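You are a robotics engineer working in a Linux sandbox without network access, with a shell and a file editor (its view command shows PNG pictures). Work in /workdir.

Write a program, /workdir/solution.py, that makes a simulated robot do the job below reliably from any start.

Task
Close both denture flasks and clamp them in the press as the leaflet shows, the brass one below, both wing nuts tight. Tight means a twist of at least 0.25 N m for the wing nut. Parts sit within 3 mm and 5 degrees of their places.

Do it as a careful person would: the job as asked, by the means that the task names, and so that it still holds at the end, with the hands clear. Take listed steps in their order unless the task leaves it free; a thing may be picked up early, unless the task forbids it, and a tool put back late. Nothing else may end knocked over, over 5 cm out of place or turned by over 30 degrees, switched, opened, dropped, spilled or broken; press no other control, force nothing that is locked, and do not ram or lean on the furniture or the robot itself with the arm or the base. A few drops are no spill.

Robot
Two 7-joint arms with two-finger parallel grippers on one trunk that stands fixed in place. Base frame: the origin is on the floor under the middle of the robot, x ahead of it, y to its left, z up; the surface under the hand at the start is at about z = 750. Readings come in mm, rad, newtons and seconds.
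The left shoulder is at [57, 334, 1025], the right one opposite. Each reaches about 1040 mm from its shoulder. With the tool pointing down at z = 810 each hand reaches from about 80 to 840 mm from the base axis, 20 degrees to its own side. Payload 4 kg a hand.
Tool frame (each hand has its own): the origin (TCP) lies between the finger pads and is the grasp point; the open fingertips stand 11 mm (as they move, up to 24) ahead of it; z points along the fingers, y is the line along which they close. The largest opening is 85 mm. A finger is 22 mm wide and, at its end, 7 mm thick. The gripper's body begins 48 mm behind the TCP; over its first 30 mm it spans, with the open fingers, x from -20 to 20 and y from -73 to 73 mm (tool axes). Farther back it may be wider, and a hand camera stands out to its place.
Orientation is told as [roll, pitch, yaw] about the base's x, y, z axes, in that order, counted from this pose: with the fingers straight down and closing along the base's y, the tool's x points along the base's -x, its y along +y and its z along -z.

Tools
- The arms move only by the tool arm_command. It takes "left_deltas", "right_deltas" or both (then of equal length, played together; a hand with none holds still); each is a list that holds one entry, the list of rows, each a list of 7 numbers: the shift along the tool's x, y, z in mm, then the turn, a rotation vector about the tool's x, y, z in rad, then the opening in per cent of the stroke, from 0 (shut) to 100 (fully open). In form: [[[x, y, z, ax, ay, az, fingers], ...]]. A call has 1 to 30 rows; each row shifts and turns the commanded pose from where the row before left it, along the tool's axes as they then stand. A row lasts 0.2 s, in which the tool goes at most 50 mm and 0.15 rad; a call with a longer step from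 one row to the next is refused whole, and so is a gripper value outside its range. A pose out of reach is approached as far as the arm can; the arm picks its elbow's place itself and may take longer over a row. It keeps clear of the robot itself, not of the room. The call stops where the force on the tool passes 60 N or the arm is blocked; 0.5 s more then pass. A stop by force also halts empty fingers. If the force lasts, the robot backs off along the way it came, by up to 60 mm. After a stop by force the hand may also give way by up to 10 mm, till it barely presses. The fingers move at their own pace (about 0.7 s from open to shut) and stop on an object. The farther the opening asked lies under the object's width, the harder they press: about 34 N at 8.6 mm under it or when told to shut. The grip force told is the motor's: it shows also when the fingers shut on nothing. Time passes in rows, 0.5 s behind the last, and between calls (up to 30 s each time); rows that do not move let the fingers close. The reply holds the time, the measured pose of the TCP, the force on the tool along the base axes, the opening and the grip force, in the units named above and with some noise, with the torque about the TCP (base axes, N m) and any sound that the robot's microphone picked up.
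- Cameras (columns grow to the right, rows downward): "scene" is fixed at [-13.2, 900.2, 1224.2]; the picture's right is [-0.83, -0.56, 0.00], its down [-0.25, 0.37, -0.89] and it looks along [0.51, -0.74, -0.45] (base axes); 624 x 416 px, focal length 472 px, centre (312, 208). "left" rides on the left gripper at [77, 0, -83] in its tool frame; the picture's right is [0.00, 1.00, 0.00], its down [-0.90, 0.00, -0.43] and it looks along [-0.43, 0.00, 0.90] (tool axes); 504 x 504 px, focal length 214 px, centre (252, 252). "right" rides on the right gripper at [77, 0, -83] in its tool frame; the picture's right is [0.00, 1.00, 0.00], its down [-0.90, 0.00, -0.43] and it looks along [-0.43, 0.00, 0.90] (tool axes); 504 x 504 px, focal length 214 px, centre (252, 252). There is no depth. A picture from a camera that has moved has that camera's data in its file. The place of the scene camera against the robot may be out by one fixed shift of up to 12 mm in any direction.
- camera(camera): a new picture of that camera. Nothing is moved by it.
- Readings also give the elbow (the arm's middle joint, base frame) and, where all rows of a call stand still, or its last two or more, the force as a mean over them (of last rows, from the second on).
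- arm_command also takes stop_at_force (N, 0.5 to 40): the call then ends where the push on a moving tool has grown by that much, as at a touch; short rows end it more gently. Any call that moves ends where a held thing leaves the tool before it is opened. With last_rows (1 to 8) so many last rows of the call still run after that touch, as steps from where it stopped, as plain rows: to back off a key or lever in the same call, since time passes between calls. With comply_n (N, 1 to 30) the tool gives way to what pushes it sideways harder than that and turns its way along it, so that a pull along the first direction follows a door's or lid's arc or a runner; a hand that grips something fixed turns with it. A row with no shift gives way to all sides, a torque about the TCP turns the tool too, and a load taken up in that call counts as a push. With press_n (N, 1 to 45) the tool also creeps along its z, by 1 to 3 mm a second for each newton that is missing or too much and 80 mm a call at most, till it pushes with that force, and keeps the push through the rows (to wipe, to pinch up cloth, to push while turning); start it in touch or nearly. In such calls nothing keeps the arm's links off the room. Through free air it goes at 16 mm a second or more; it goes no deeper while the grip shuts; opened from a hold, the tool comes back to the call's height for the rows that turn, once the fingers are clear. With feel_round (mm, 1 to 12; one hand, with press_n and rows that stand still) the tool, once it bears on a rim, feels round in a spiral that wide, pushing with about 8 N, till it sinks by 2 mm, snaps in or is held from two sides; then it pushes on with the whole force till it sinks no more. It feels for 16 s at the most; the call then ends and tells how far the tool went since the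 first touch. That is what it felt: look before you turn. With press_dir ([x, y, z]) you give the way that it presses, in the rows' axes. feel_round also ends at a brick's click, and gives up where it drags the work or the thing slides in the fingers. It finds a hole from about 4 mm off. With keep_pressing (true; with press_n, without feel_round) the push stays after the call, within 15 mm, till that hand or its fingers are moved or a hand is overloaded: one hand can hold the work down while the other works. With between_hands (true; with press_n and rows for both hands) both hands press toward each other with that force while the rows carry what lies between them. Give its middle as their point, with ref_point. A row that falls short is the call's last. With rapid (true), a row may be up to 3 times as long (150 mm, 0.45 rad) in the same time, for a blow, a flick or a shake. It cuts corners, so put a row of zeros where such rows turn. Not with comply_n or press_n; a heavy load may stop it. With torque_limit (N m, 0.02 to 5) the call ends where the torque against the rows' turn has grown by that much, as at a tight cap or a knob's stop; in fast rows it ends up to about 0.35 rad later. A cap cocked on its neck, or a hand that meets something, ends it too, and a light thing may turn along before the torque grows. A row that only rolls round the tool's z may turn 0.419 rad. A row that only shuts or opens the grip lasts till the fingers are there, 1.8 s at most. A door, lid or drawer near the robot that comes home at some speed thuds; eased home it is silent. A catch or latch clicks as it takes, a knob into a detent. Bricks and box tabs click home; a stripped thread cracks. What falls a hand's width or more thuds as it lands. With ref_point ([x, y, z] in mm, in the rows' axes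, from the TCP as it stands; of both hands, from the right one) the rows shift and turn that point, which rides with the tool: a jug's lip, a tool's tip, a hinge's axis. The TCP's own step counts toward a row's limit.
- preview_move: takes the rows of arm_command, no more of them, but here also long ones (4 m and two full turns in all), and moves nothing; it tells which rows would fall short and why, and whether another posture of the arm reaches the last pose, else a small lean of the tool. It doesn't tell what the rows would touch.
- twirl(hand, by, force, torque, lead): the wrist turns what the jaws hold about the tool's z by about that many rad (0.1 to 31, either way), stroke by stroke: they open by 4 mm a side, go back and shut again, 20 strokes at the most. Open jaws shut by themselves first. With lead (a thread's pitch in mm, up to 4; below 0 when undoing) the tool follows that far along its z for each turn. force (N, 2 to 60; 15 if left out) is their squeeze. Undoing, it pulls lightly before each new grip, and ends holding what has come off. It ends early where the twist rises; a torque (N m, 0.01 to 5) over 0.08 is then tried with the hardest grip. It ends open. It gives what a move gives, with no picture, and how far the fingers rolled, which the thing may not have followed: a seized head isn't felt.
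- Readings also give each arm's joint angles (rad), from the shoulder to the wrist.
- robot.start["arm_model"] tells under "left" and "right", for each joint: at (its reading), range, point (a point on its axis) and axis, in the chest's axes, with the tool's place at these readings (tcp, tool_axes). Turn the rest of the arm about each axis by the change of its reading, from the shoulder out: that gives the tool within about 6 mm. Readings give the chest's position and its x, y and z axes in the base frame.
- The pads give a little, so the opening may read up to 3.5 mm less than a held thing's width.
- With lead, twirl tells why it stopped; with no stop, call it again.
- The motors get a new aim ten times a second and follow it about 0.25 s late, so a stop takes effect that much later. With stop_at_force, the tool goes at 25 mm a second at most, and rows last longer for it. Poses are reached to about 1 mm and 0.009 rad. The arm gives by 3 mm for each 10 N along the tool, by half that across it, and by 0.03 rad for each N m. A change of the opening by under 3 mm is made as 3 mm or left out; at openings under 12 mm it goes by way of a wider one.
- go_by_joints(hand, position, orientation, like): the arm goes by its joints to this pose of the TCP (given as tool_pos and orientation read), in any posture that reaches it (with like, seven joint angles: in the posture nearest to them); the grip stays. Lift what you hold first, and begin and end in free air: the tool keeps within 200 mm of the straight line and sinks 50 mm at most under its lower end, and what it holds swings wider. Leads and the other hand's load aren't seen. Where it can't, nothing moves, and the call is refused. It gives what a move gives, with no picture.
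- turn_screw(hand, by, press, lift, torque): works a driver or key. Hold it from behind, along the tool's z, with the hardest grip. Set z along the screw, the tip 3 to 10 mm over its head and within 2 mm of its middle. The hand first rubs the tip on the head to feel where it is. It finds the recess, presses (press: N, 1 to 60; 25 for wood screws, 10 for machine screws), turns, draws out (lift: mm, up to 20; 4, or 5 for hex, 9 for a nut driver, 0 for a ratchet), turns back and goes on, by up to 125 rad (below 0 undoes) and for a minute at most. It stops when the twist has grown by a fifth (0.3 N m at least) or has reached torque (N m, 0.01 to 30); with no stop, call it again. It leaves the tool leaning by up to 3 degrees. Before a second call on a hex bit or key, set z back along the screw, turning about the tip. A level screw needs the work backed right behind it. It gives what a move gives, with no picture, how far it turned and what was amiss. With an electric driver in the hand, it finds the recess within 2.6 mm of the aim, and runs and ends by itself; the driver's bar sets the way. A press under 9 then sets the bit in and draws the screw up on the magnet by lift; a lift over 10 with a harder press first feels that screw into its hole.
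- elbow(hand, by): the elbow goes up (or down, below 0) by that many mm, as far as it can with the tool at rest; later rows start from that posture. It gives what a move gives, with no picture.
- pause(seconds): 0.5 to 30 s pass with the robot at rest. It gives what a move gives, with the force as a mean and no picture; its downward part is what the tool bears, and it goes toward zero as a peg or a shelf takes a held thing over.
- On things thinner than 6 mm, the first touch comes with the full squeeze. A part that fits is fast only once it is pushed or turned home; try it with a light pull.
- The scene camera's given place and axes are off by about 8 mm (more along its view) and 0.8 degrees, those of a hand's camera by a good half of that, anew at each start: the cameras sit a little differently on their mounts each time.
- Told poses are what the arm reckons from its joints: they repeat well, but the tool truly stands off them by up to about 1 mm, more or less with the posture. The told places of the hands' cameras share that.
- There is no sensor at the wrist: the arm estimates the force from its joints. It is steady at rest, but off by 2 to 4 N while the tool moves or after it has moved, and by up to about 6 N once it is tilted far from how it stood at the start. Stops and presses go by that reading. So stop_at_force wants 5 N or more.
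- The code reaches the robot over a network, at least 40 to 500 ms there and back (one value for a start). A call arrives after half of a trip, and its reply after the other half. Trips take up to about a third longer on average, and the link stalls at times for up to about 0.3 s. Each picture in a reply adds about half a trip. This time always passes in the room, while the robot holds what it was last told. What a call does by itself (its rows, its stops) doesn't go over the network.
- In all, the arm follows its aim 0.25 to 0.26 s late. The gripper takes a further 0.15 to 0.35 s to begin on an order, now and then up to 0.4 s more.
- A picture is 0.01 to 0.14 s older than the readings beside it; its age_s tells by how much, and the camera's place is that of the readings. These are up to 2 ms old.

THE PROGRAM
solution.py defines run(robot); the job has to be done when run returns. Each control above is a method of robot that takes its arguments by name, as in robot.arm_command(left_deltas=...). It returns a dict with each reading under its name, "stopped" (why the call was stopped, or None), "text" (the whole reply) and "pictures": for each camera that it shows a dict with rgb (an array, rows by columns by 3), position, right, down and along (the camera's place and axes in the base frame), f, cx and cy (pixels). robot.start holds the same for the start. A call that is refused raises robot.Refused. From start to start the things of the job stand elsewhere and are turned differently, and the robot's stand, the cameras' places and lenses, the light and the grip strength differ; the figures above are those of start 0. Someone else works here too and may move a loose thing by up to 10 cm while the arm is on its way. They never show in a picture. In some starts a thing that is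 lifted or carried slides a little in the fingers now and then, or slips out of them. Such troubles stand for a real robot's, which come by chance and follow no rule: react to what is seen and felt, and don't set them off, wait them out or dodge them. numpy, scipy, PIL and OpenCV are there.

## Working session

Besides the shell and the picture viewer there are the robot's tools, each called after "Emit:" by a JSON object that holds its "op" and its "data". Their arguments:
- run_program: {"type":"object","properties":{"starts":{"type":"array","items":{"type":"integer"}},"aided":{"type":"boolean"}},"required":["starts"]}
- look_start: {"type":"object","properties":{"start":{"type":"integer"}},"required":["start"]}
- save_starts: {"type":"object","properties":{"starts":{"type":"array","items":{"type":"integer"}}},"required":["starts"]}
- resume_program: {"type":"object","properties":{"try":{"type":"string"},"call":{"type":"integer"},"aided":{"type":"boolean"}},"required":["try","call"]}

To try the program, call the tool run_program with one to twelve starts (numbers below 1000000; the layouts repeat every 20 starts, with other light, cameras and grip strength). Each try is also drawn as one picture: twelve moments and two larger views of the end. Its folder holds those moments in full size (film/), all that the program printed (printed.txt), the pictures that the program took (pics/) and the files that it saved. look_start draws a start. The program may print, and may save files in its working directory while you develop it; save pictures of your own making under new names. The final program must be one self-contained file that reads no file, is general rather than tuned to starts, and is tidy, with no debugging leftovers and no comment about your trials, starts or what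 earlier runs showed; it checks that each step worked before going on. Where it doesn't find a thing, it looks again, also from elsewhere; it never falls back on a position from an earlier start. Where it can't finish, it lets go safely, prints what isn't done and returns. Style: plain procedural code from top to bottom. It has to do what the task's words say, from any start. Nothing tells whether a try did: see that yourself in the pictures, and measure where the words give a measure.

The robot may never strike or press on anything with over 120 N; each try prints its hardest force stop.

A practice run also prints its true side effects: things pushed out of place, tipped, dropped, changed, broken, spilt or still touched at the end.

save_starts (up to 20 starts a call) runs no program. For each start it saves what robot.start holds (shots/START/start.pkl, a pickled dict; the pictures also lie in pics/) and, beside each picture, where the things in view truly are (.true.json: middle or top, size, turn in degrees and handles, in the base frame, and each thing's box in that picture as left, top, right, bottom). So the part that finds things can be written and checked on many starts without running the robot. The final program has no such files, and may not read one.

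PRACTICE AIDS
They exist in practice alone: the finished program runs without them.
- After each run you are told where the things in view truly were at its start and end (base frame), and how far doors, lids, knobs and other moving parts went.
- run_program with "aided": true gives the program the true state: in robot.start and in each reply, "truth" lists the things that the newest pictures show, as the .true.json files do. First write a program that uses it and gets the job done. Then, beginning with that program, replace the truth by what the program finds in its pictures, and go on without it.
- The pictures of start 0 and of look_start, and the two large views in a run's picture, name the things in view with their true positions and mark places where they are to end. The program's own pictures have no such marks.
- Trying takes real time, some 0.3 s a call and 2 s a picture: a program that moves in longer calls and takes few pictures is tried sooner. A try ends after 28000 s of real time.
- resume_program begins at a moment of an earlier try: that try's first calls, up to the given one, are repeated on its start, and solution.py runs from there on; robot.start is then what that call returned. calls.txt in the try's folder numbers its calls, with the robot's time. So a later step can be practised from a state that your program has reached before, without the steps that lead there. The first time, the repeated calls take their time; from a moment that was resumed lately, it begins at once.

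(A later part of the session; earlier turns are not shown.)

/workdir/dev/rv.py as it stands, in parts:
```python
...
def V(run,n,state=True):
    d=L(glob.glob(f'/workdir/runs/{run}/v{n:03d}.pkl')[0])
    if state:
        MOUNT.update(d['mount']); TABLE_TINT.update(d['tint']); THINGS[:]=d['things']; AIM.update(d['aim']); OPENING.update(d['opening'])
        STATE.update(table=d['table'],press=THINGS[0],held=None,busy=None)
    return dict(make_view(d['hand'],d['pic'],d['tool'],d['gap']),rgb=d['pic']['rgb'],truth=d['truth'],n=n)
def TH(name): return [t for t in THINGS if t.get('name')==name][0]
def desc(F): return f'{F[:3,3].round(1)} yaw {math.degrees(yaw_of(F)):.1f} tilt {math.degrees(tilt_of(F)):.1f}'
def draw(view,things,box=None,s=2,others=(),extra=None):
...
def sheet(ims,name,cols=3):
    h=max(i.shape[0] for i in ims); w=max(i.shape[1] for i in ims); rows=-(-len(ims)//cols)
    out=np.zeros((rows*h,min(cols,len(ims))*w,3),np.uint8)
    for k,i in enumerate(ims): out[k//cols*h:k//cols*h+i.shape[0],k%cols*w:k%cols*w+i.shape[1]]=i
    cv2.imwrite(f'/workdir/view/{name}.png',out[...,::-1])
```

Emit:
{"op": "run_program", "data": {"starts": [21,7,25,29,36,38], "aided": true}}

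```text
start 21: the program ran to its end; ended at 1012 s after 439 calls; force stops 0; side effects: none; picture: runs/035_start21/film.png
truly, at the start (base frame, mm): flask press middle [516.0, 95.0, 843.0], turned -85.0 degrees; brass flask bottom middle [314.0, 481.0, 778.0], turned 165.0 degrees; brass flask ring middle [522.0, 508.0, 775.0], turned 38.0 degrees; brass flask lid middle [528.0, 271.0, 766.0], turned 90.0 degrees; alloy flask bottom middle [307.0, -132.0, 778.0], turned -170.0 degrees; alloy flask ring middle [521.0, -155.0, 775.0], turned -156.0 degrees; alloy flask lid middle [502.0, -336.0, 766.0], turned -66.0 degrees; pressure bar middle [329.0, -341.0, 766.0], turned -108.0 degrees; press spring middle [408.0, 229.0, 760.0], turned 175.0 degrees; press spring middle [348.0, 58.0, 761.0], turned -125.0 degrees; wing nut middle [362.0, 352.0, 771.0], turned -170.0 degrees; wing nut middle [327.0, 213.0, 763.0], turned -59.0 degrees; left flask board middle [455.0, 390.0, 760.0], turned -90.0 degrees; right flask board middle [458.0, -196.0, 758.0], turned -87.0 degrees; flask press leaflet middle [757.0, 139.0, 883.0], turned -88.0 degrees
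truly, at the end (base frame, mm): flask press middle [516.0, 95.0, 843.0], turned -85.0 degrees; brass flask bottom middle [516.0, 95.0, 786.0], turned -85.0 degrees; brass flask ring middle [517.0, 95.0, 807.0], turned -84.0 degrees; brass flask lid middle [517.0, 95.0, 826.0], turned 96.0 degrees; alloy flask bottom middle [516.0, 95.0, 848.0], turned -84.0 degrees; alloy flask ring middle [517.0, 95.0, 869.0], turned 95.0 degrees; alloy flask lid middle [517.0, 95.0, 888.0], turned -85.0 degrees; pressure bar middle [516.0, 95.0, 896.0], turned -85.0 degrees; press spring middle [522.0, 29.0, 912.0], turned 172.0 degrees; press spring middle [510.0, 160.0, 913.0], turned -127.0 degrees; wing nut middle [522.0, 30.0, 936.0], turned 59.0 degrees; wing nut middle [509.0, 161.0, 937.0], turned 95.0 degrees; left flask board middle [455.0, 390.0, 760.0], turned -90.0 degrees; right flask board middle [458.0, -196.0, 758.0], turned -87.0 degrees
second spring: there is no way to take it
Both flasks are clamped in the press and both nuts are tight.

start 7: the program crashed; ended at 739 s after 321 calls; force stops 0; side effects: none; picture: runs/035_start7/film.png
truly, at the start (base frame, mm): flask press middle [475.0, 129.0, 843.0], turned -79.0 degrees; brass flask bottom middle [349.0, 593.0, 775.0], turned 102.0 degrees; brass flask ring middle [534.0, 544.0, 775.0], turned 102.0 degrees; brass flask lid middle [522.0, 361.0, 766.0], turned 143.0 degrees; alloy flask bottom middle [317.0, -318.0, 778.0], turned 100.0 degrees; alloy flask ring middle [541.0, -114.0, 775.0], turned -90.0 degrees; alloy flask lid middle [556.0, -317.0, 766.0], turned -132.0 degrees; pressure bar middle [430.0, -310.0, 767.0], turned 98.0 degrees; press spring middle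 [337.0, 460.0, 769.0], turned -76.0 degrees; press spring middle [352.0, 79.0, 761.0], turned 61.0 degrees; wing nut middle [326.0, 153.0, 763.0], turned -130.0 degrees; wing nut middle [347.0, 295.0, 771.0], turned 65.0 degrees; left flask board middle [465.0, 429.0, 760.0], turned -91.0 degrees; right flask board middle [457.0, -184.0, 758.0], turned -90.0 degrees; flask press leaflet middle [785.0, 105.0, 883.0], turned -92.0 degrees
truly, at the end (base frame, mm): flask press middle [475.0, 129.0, 843.0], turned -79.0 degrees; brass flask bottom middle [476.0, 129.0, 786.0], turned -80.0 degrees; brass flask ring middle [476.0, 129.0, 807.0], turned 100.0 degrees; brass flask lid middle [476.0, 129.0, 826.0], turned 100.0 degrees; alloy flask bottom middle [476.0, 129.0, 848.0], turned -80.0 degrees; alloy flask ring middle [476.0, 129.0, 869.0], turned -80.0 degrees; alloy flask lid middle [476.0, 128.0, 888.0], turned -80.0 degrees; pressure bar middle [475.0, 130.0, 896.0], turned 101.0 degrees; press spring middle [463.0, 193.0, 913.0], turned -82.0 degrees; press spring middle [487.0, 63.0, 913.0], turned 59.0 degrees; wing nut middle [463.0, 194.0, 938.0], turned 62.0 degrees; wing nut middle [487.0, 64.0, 945.0], turned 30.0 degrees; right flask board middle [457.0, -184.0, 758.0], turned -90.0 degrees; flask press leaflet middle [785.0, 105.0, 883.0], turned -92.0 degrees; left flask board middle [465.0, 429.0, 760.0], turned -91.0 degrees
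second nut: it has slipped from the grip
Stopped: stopped in row 5 (left hand): the held thing left the tool. Not done: second nut, tightening
Traceback (most recent call last):
  File "solution.py", line 1535, in run
    rest(hand)
    ~~~~^^^^^^
  File "solution.py", line 845, in rest
    go_clear(hand, REST[hand], load)
    ~~~~~~~~^^^^^^^^^^^^^^^^^^^^^^^^
  File "solution.py", line 836, in go_clear
    move(hand, *poses, speed=45 if load is None else 28, turning=0.14 if load is None else 0.11)
    ~~~~^^^^^^^^^^^^^^^^^^^^^^^^^^^^^^^^^^^^^^^^^^^^^^^^^^^^^^^^^^^^^^^^^^^^^^^^^^^^^^^^^^^^^^^^
  File "solution.py", line 724, in move
    if command(hand, list(np.array([np.interp(marks, along, column) for column in corners.T]).T), **options):
       ~~~~~~~^^^^^^^^^^^^^^^^^^^^^^^^^^^^^^^^^^^^^^^^^^^^^^^^^^^^^^^^^^^^^^^^^^^^^^^^^^^^^^^^^^^^^^^^^^^^^^
  File "solution.py", line 709, in command
    raise Trouble(stop.split(";")[0])
<run_path>.Trouble: stopped in row 1 (left hand): the held thing left the tool

start 25: the program ran to its end; ended at 2105 s after 722 calls; force stops 0; side effects: none; picture: runs/035_start25/film.png
truly, at the start (base frame, mm): flask press middle [633.0, 61.0, 843.0], turned -102.0 degrees; brass flask bottom middle [485.0, 443.0, 778.0], turned 36.0 degrees; brass flask ring middle [668.0, 506.0, 772.0], turned 70.0 degrees; brass flask lid middle [617.0, 235.0, 766.0], turned 82.0 degrees; alloy flask bottom middle [457.0, -180.0, 778.0], turned -85.0 degrees; alloy flask ring middle [610.0, -157.0, 775.0], turned -104.0 degrees; alloy flask lid middle [653.0, -353.0, 766.0], turned 109.0 degrees; pressure bar middle [472.0, -347.0, 768.0], turned -108.0 degrees; press spring middle [682.0, 370.0, 769.0], turned 104.0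 degrees; press spring middle [359.0, 309.0, 761.0], turned -149.0 degrees; wing nut middle [501.0, 66.0, 763.0], turned 147.0 degrees; wing nut middle [411.0, 232.0, 771.0], turned -130.0 degrees; right flask board middle [547.0, -243.0, 758.0], turned -85.0 degrees; left flask board middle [556.0, 344.0, 760.0], turned -93.0 degrees
truly, at the end (base frame, mm): flask press middle [634.0, 61.0, 843.0], turned -102.0 degrees; brass flask bottom middle [634.0, 61.0, 786.0], turned -102.0 degrees; brass flask ring middle [635.0, 61.0, 807.0], turned -102.0 degrees; brass flask lid middle [635.0, 61.0, 826.0], turned 78.0 degrees; alloy flask bottom middle [634.0, 61.0, 848.0], turned -102.0 degrees; alloy flask ring middle [634.0, 61.0, 869.0], turned -102.0 degrees; alloy flask lid middle [633.0, 61.0, 888.0], turned 78.0 degrees; pressure bar middle [634.0, 61.0, 896.0], turned 78.0 degrees; press spring middle [647.0, 126.0, 913.0], turned 83.0 degrees; wing nut middle [647.0, 126.0, 938.0], turned 61.0 degrees; left flask board middle [556.0, 344.0, 760.0], turned -93.0 degrees; right flask board middle [547.0, -243.0, 758.0], turned -85.0 degrees
first nut: stopped in row 11 (left hand): the held thing left the tool
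second nut: stopped in row 9 (right hand): the held thing left the tool
second nut: there is no way to take it
second nut: there is no way to take it
second nut: there is no way to take it
second nut: there is no way to take it
second nut: there is no way to take it
second nut: there is no way to take it
second nut: there is no way to take it
second nut: there is no way to take it
second nut: there is no way to take it
Stopped: the second nut could not be put in place. Not done: second nut, tightening

start 29: the program ran to its end; ended at 1012 s after 444 calls; force stops 0; side effects: none; picture: runs/035_start29/film.png
truly, at the start (base frame, mm): flask press middle [493.0, -24.0, 843.0], turned -83.0 degrees; brass flask bottom middle [363.0, 345.0, 778.0], turned -54.0 degrees; brass flask ring middle [587.0, 354.0, 775.0], turned -55.0 degrees; brass flask lid middle [570.0, 192.0, 766.0], turned 25.0 degrees; alloy flask bottom middle [321.0, -40.0, 770.0], turned 51.0 degrees; alloy flask ring middle [332.0, -268.0, 775.0], turned 70.0 degrees; alloy flask lid middle [602.0, -382.0, 766.0], turned 110.0 degrees; pressure bar middle [357.0, -494.0, 766.0], turned -60.0 degrees; press spring middle [476.0, 175.0, 769.0], turned -167.0 degrees; press spring middle [625.0, -88.0, 761.0], turned 179.0 degrees; wing nut middle [298.0, 82.0, 763.0], turned 71.0 degrees; wing nut middle [270.0, 195.0, 763.0], turned 115.0 degrees; right flask board middle [444.0, -343.0, 758.0], turned -87.0 degrees; left flask board middle [455.0, 240.0, 760.0], turned -90.0 degrees; flask press leaflet middle [760.0, -30.0, 883.0], turned -89.0 degrees
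truly, at the end (base frame, mm): flask press middle [493.0, -24.0, 843.0], turned -83.0 degrees; brass flask bottom middle [494.0, -25.0, 786.0], turned -83.0 degrees; brass flask ring middle [494.0, -25.0, 807.0], turned -83.0 degrees; brass flask lid middle [494.0, -25.0, 826.0], turned 96.0 degrees; alloy flask bottom middle [494.0, -24.0, 848.0], turned -84.0 degrees; alloy flask ring middle [494.0, -24.0, 869.0], turned 97.0 degrees; alloy flask lid middle [494.0, -24.0, 888.0], turned 97.0 degrees; pressure bar middle [494.0, -24.0, 896.0], turned -83.0 degrees; press spring middle [502.0, -91.0, 913.0], turned -159.0 degrees; press spring middle [486.0, 41.0, 913.0], turned 176.0 degrees; wing nut middle [501.0, -90.0, 937.0], turned 21.0 degrees; wing nut middle [486.0, 41.0, 937.0], turned 39.0 degrees; right flask board middle [444.0, -343.0, 758.0], turned -87.0 degrees; left flask board middle [455.0, 240.0, 760.0], turned -90.0 degrees
Both flasks are clamped in the press and both nuts are tight.

start 36: the program ran to its end; ended at 709 s after 302 calls; force stops 0; side effects: none; picture: runs/035_start36/film.png
truly, at the start (base frame, mm): flask press middle [489.0, 108.0, 843.0], turned -100.0 degrees; brass flask bottom middle [373.0, 443.0, 778.0], turned -100.0 degrees; brass flask ring middle [518.0, 485.0, 775.0], turned -14.0 degrees; brass flask lid middle [455.0, 322.0, 766.0], turned 89.0 degrees; alloy flask bottom middle [295.0, -1.0, 776.0], turned 141.0 degrees; alloy flask ring middle [521.0, -59.0, 775.0], turned 93.0 degrees; alloy flask lid middle [413.0, -213.0, 766.0], turned 162.0 degrees; pressure bar middle [274.0, -231.0, 768.0], turned -89.0 degrees; press spring middle [300.0, 175.0, 761.0], turned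 -120.0 degrees; press spring middle [382.0, 591.0, 761.0], turned -92.0 degrees; wing nut middle [198.0, 434.0, 763.0], turned -40.0 degrees; wing nut middle [368.0, 137.0, 763.0], turned 96.0 degrees; left flask board middle [405.0, 390.0, 760.0], turned -90.0 degrees; right flask board middle [405.0, -160.0, 758.0], turned -90.0 degrees; flask press leaflet middle [727.0, 115.0, 883.0], turned -91.0 degrees
truly, at the end (base frame, mm): flask press middle [489.0, 108.0, 843.0], turned -100.0 degrees; brass flask bottom middle [489.0, 108.0, 786.0], turned -100.0 degrees; brass flask ring middle [489.0, 108.0, 807.0], turned -100.0 degrees; brass flask lid middle [490.0, 108.0, 826.0], turned 80.0 degrees; alloy flask bottom middle [489.0, 108.0, 848.0], turned -100.0 degrees; alloy flask ring middle [489.0, 108.0, 869.0], turned 80.0 degrees; alloy flask lid middle [489.0, 108.0, 888.0], turned 80.0 degrees; pressure bar middle [274.0, -231.0, 768.0], turned -89.0 degrees; press spring middle [300.0, 175.0, 761.0], turned -120.0 degrees; press spring middle [382.0, 591.0, 761.0], turned -92.0 degrees; wing nut middle [198.0, 434.0, 763.0], turned -40.0 degrees; wing nut middle [368.0, 137.0, 763.0], turned 96.0 degrees; left flask board middle [405.0, 390.0, 760.0], turned -90.0 degrees; right flask board middle [405.0, -160.0, 758.0], turned -90.0 degrees
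alloy ring: stopped in row 5 (left hand): the held thing left the tool
alloy lid: stopped in row 12 (right hand): the held thing left the tool
bar: there is no way to take it
bar: there is no way to take it
bar: there is no way to take it
bar: there is no way to take it
bar: there is no way to take it
bar: there is no way to take it
bar: there is no way to take it
bar: there is no way to take it
bar: there is no way to take it
bar: there is no way to take it
Stopped: the bar could not be put in place. Not done: bar, first spring, second spring, first nut, second nut, tightening

start 38: the program ran to its end; ended at 1081 s after 475 calls; force stops 0; side effects: none; picture: runs/035_start38/film.png
truly, at the start (base frame, mm): flask press middle [477.0, 52.0, 843.0], turned -114.0 degrees; brass flask bottom middle [288.0, 438.0, 778.0], turned 13.0 degrees; brass flask ring middle [467.0, 461.0, 775.0], turned -13.0 degrees; brass flask lid middle [479.0, 260.0, 766.0], turned -9.0 degrees; alloy flask bottom middle [301.0, -196.0, 778.0], turned 74.0 degrees; alloy flask ring middle [505.0, -160.0, 775.0], turned 12.0 degrees; alloy flask lid middle [559.0, -317.0, 765.0], turned -50.0 degrees; pressure bar middle [398.0, -369.0, 763.0], turned 48.0 degrees; press spring middle [400.0, 285.0, 769.0], turned 132.0 degrees; press spring middle [273.0, 56.0, 761.0], turned -114.0 degrees; wing nut middle [338.0, 57.0, 763.0], turned -107.0 degrees; wing nut middle [300.0, 204.0, 760.0], turned -10.0 degrees; right flask board middle [390.0, -224.0, 758.0], turned -90.0 degrees; left flask board middle [408.0, 358.0, 760.0], turned -95.0 degrees; flask press leaflet middle [740.0, 31.0, 883.0], turned -97.0 degrees
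truly, at the end (base frame, mm): flask press middle [477.0, 52.0, 843.0], turned -115.0 degrees; brass flask bottom middle [477.0, 52.0, 786.0], turned -115.0 degrees; brass flask ring middle [478.0, 52.0, 807.0], turned -115.0 degrees; brass flask lid middle [478.0, 52.0, 826.0], turned 66.0 degrees; alloy flask bottom middle [477.0, 53.0, 848.0], turned -114.0 degrees; alloy flask ring middle [477.0, 52.0, 869.0], turned 66.0 degrees; alloy flask lid middle [478.0, 52.0, 888.0], turned -115.0 degrees; pressure bar middle [477.0, 52.0, 896.0], turned 65.0 degrees; press spring middle [506.0, 113.0, 913.0], turned 135.0 degrees; press spring middle [450.0, -8.0, 913.0], turned -107.0 degrees; wing nut middle [505.0, 113.0, 937.0], turned 1.0 degrees; wing nut middle [450.0, -8.0, 937.0], turned -153.0 degrees; left flask board middle [408.0, 358.0, 760.0], turned -95.0 degrees; right flask board middle [390.0, -224.0, 758.0], turned -90.0 degrees
Both flasks are clamped in the press and both nuts are tight.
```

```bash
cd /workdir
echo 7; grep -B5 -A6 "TROUBLE it has slipped" runs/035_start7/log.txt | cut -c1-210; echo 25; grep -B2 -A9 "TROUBLE stopped" runs/035_start25/log.txt | grep -v take_stock | cut -c1-190; echo 36;  grep -B1 -A5 "TROUBLE stopped" runs/035_start36/log.txt | cut -c1-190
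```

```text
7
[725]    stop {'press_n': 8, 'feel_round': 3, 'press_dir': [0.0019999986666669333, -1.0842021724855044e-19, 0.9999980000006667]} stopped in row 2 (left hand): it sank and bears again, or is held from two sides;
[725] see_held v90 s0.54/0.53 gap20.7 fz-0.5 slid[-1.1 -0.2 -0. ] rot[-0.1  0.2  0.3] err[-0.5 -0.4 -0.1] y-0 t1/0 z182.9 
[725] sits_on True [-0.2 -0.4 -0.1] y0.1 t1.4 
[731] twist_nut False Mz0.22 gap20.7 F[1.2, -1.4, -4.5] 
[734] start_thread False [486.3  62.8 966.8] [2.8, -2.8, -12.8] 
[736] TROUBLE it has slipped from the grip v91 ['install', 'attempt', 'move_part', 'set_in_press', 'see_held']
[738]    stop {'stop_at_force': 15} stopped in row 5 (left hand): the held thing left the tool; the commanded pose is now the measured one
[738] TROUBLE stopped in row 5 (left hand): the held thing left the tool v91 ['attempt', 'let_go', 'touch', 'move', 'command']
[739]    stop {} stopped in row 1 (left hand): the held thing left the tool; the commanded pose is now the measured one
[739] TROUBLE stopped in row 1 (left hand): the held thing left the tool v91 ['<module>', 'run', 'rest', 'go_clear', 'move', 'command']
25
[659] see_held v87 s0.58/0.56 gap20.9 fz-1.3 slid[ 0.3 -0.8  0.2] rot[ 0.  -0.1  0.2] err[0.6 0.2 0.4] y0 t0/0 z32.4 
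[668]    stop {} stopped in row 11 (left hand): the held thing left the tool; the commanded pose is now the measured one
[668] TROUBLE stopped in row 11 (left hand): the held thing left the tool v87 ['set_in_press', 'hover_over', 'travel', 'go_clear', 'move', 'command']
[672] let_go done 
[682] inspect == first nut v89 ok s0.54 m0.54 err[ 0.8 -0.1 -0. ] y0 t0/0 
[682] choose left cost0.6 w21 pick[500.8 162.9 778.7   3.6   0.    0. ] put[647.8 125.8 961.7   3.5   0.   -0. ] 
[692] settle v90 s0.54 err[ 0.8 -0.3  0. ] y-1 t0/0 
[700] see_held v91 s0.52/0.50 gap20.9 fz-0.6 slid[ 0.2  0.8 -0.6] rot[0.1 0.  0.1] err[1.  0.1 0.2] y-1 t0/0 z25.2 
[705] see_held v92 s0.59/0.58 gap20.9 fz-0.7 slid[ 0.3  0.7 -0.4] rot[ 0.2 -0.3  0.1] err[0.6 0.2 0.3] y0 t0/0 z196.3 
[705] refit_press s0.75 err[ 1.9  0.8 -0. ] y0 t0/0 
[710] see_held v93 s0.60/0.56 gap20.9 fz5.9 slid[ 0.1  0.6 -0.4] rot[ 0.2 -0.6  0. ] err[ 1.1 -0.   0.3] y-0 t1/0 z183.3 
[717]    stop {'press_n': 8, 'feel_round': 3, 'press_dir': [-0.0, -0.0019999986666669333, 0.9999980000006667]} stopped in row 2 (left hand): it sank and bears again, or is held from two side
--
[908] see_held v102 s0.53/0.59 gap20.9 fz-15.6 slid[ 2.6 -0.7  0.8] rot[ 0.2  0.7 -0.3] err[ 1.  -3.   4.1] y0 t2/0 z186.2 
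[917]    stop {} stopped in row 9 (right hand): the held thing left the tool; the commanded pose is now the measured one
[917] TROUBLE stopped in row 9 (right hand): the held thing left the tool v102 ['set_in_press', 'hover_over', 'travel', 'go_clear', 'move', 'command']
[921] let_go done 
[960] inspect == second nut v106 FAIL s0.25 m0.18 err[  66.4 -111.5 -183.5] y66 t80/0 cpu19
[1014] look_again err[ 1.   0.1 -0. ] y0 t0/0 cpu16
[1057] inspect == second nut v117 ok s0.42 m0.37 err[  25.5   71.  -182.1] y-62 t14/0 cpu16
[1057] choose none 
[1057] choose none 
[1057] TROUBLE there is no way to take it v117 ['_run_code', '<module>', 'run', 'install', 'attempt', 'move_part']
[1057] let_go done 
36
[299]    stop {} stopped in row 5 (left hand): the held thing left the tool; the commanded pose is now the measured one
[299] TROUBLE stopped in row 5 (left hand): the held thing left the tool v45 ['set_in_press', 'hover_over', 'travel', 'go_clear', 'move', 'command']
[302] let_go done 
[310] inspect == alloy ring v47 ok s0.75 m0.72 err[-0.7  0.1  0. ] y-0 t0/0 
[310] choose right cost1.1 w24 pick[571.2 -56.6 793.1  -1.5  -0.    0. ] put[537.7  99.7 887.1  -1.7  -0.    0. ] 
[324] settle v48 s0.70 err[-0.9  0.2  0. ] y-0 t0/0 
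[331] see_held v49 s0.62/0.62 gap24.1 fz-1.6 slid[ 0.4 -0.9  0.8] rot[ 0.2 -0.3 -1.3] err[-0.7  0.7 -0.7] y-0 t1/0 z32.3 
--
[370]    stop {} stopped in row 12 (right hand): the held thing left the tool; the commanded pose is now the measured one
[370] TROUBLE stopped in row 12 (right hand): the held thing left the tool v55 ['install', 'attempt', 'move_part', 'pick_up', 'move', 'command']
[373] let_go done 
[383] inspect == alloy lid v57 ok s0.57 m0.83 err[-0.2 -0.2 -0.7] y-0 t5/6 
[383] choose right cost-0.2 w18 pick[ 393.8 -288.7  786.1   -1.9    0.     0.1] put[433.  117.6 904.9  -3.3  -0.    0. ] 
[389] settle v58 s0.84 err[-0.3 -0.2 -0.6] y-0 t5/6 
[400] see_held v59 s0.78/0.78 gap18.2 fz-2.8 slid[-0.4 -0.2  0.3] rot[ 0.2 -0.5 -0. ] err[-0.7 -0.1 -0.7] y-0 t6/6 z137.4 
```

```bash
cd /workdir; grep -B11 "^\[908\] see_held" runs/035_start25/log.txt | cut -c1-190; grep -B2 -A3 "no way" runs/035_start21/log.txt | cut -c1-170; grep -h "out_of_posture\|ELBOW\|out of reach" runs/035_*/log.txt | cut -c1-110 | head -30; for s in 21 7 25 29 36 38; do grep find_press runs/035_start$s/log.txt | sed 's/.*table//' | tr '\n' ' '; awk '$3=="right"{if($12<m)m=$12}END{print m}' runs/035_start$s/joints.txt; done; cat > /tmp/a.py <<'E'
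exec(open('/workdir/dev/rv.py').read())
ims=[]
for n in (101,102):
    v=V('035_start25',n); t=TH('second nut'); ims.append(draw(v,[('nut',v['tool']@t['held'])],400,3))
v=V('035_start25',119); t=TH('second nut'); print(desc(t['frame'])); ims.append(draw(v,[('nut',t['frame'])],400,2))
sheet(ims,'a',3)
E
python3 /tmp/a.py
```

```text
[852] choose right cost0.6 w21 pick[501.9  65.3 778.7  -3.7   0.    0. ] put[621.6  -2.9 961.7  -3.9   0.   -0. ] 
[866] settle v97 s0.55 err[ 0.8 -0.5  0. ] y-0 t0/0 
[874] see_held v98 s0.54/0.54 gap20.9 fz-1.8 slid[-1.3 -0.9  0.1] rot[ 0.2  0.  -0.4] err[0.5 0.9 0.1] y0 t0/0 z25.1 
[884] see_held v99 s0.47/0.29 gap20.9 fz-0.9 slid[-1.7  0.8  0.1] rot[0.2 0.4 0.1] err[ 1.4 -1.  -0.5] y-0 t0/1 z196.5 
[884] refit_press s0.72 err[ 1.5 -0.1 -0. ] y0 t0/0 
[889] see_held v100 s0.50/0.46 gap20.9 fz4.0 slid[-1.1  0.7  0. ] rot[ 0.1  0.7 -0. ] err[ 0.6 -0.9 -0.2] y0 t1/0 z182.8 
[895]    stop {'press_n': 8, 'feel_round': 3, 'press_dir': [0.002999995500002025, -0.0009999953333374666, 0.9999950000056668]} stopped in row 2 (right hand): it sank and bears again, or is h
[895] see_held v101 s0.48/0.48 gap20.9 fz1.0 slid[-1.   0.8 -0.2] rot[0.1 0.9 0.4] err[ 0.7 -1.  -0.4] y0 t2/0 z182.6 
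[895] sits_on True [ 0.3 -0.3 -0.4] y-0.0 t1.6 
[902] twist_nut False Mz0.11 gap21.2 F[-4.4, -3.4, -1.9] 
[906] start_thread False [622.3  -4.3 966.3] [-4.0, -3.2, -9.4] 
[908] see_held v102 s0.53/0.59 gap20.9 fz-15.6 slid[ 2.6 -0.7  0.8] rot[ 0.2  0.7 -0.3] err[ 1.  -3.   4.1] y0 t2/0 z186.2 
[492] choose none 
[492] choose none 
[492] TROUBLE there is no way to take it v73 ['_run_code', '<module>', 'run', 'install', 'attempt', 'move_part']
[492] let_go done 
[499] inspect == second spring v75 ok s0.47 m0.46 err[ 0.3 -0.8  0.6] t88/90 
[499] choose left cost-0.8 w20 pick[407.  214.5 776.8   1.5   0.7  -0.1] put[520.9  45.5 926.2   1.7  -0.9  -0.1] 
[528] out_of_posture left [-0.428, 0.667, -0.668, 1.84, 2.351, -0.71, -1.159] 
[902] out_of_posture left [0.737, 0.621, 0.311, 1.161, -0.183, 1.386, 2.152] 
[947] out_of_posture left [0.469, 0.445, 0.169, 1.442, -0.073, 1.262, 1.449] 
[981] out_of_posture left [0.908, 0.667, 0.661, 1.168, -0.391, 1.431, -0.728] 
[908] out_of_posture left [0.853, 0.771, 0.239, 0.866, -0.166, 1.515, 2.107] 
[950] out_of_posture left [0.634, 0.525, 0.072, 1.304, -0.038, 1.314, 2.051] 
[74] out_of_posture left [0.546, 0.489, -0.169, 1.408, 0.087, 1.255, -1.389] 
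[760] out_of_posture right [1.115, 0.848, 0.234, 1.386, -0.216, 0.93, 1.878] 
[933] out_of_posture left [0.656, 0.531, -0.094, 1.295, 0.051, 1.312, 1.977] 
[973] out_of_posture left [0.726, 0.497, 0.445, 1.388, -0.213, 1.306, 2.203] 
[1014] out_of_posture left [1.03, 0.557, 0.55, 1.318, -0.288, 1.34, -0.445] 
[1052] out_of_posture left [0.518, 0.555, -0.339, 1.295, 0.185, 1.318, -0.768] 
[689] out_of_posture left [-0.11, 0.272, -0.318, 2.389, 0.175, 0.497, -0.463] 
 [ 240. -488.  990.  726.] cpu8 -280.0
 [ 242. -486.  990.  732.] cpu9 -311.0
 [ 344. -546.  994.  674.] cpu8 -279.9
 [ 246. -618.  994.  574.] cpu9 -355.1
 [ 192. -492.  984.  726.] cpu8 -264.2
 [ 198. -538.  992.  674.] cpu8 -298.1
[669.4 197.1 743.3] yaw -1.4 tilt 13.7
```

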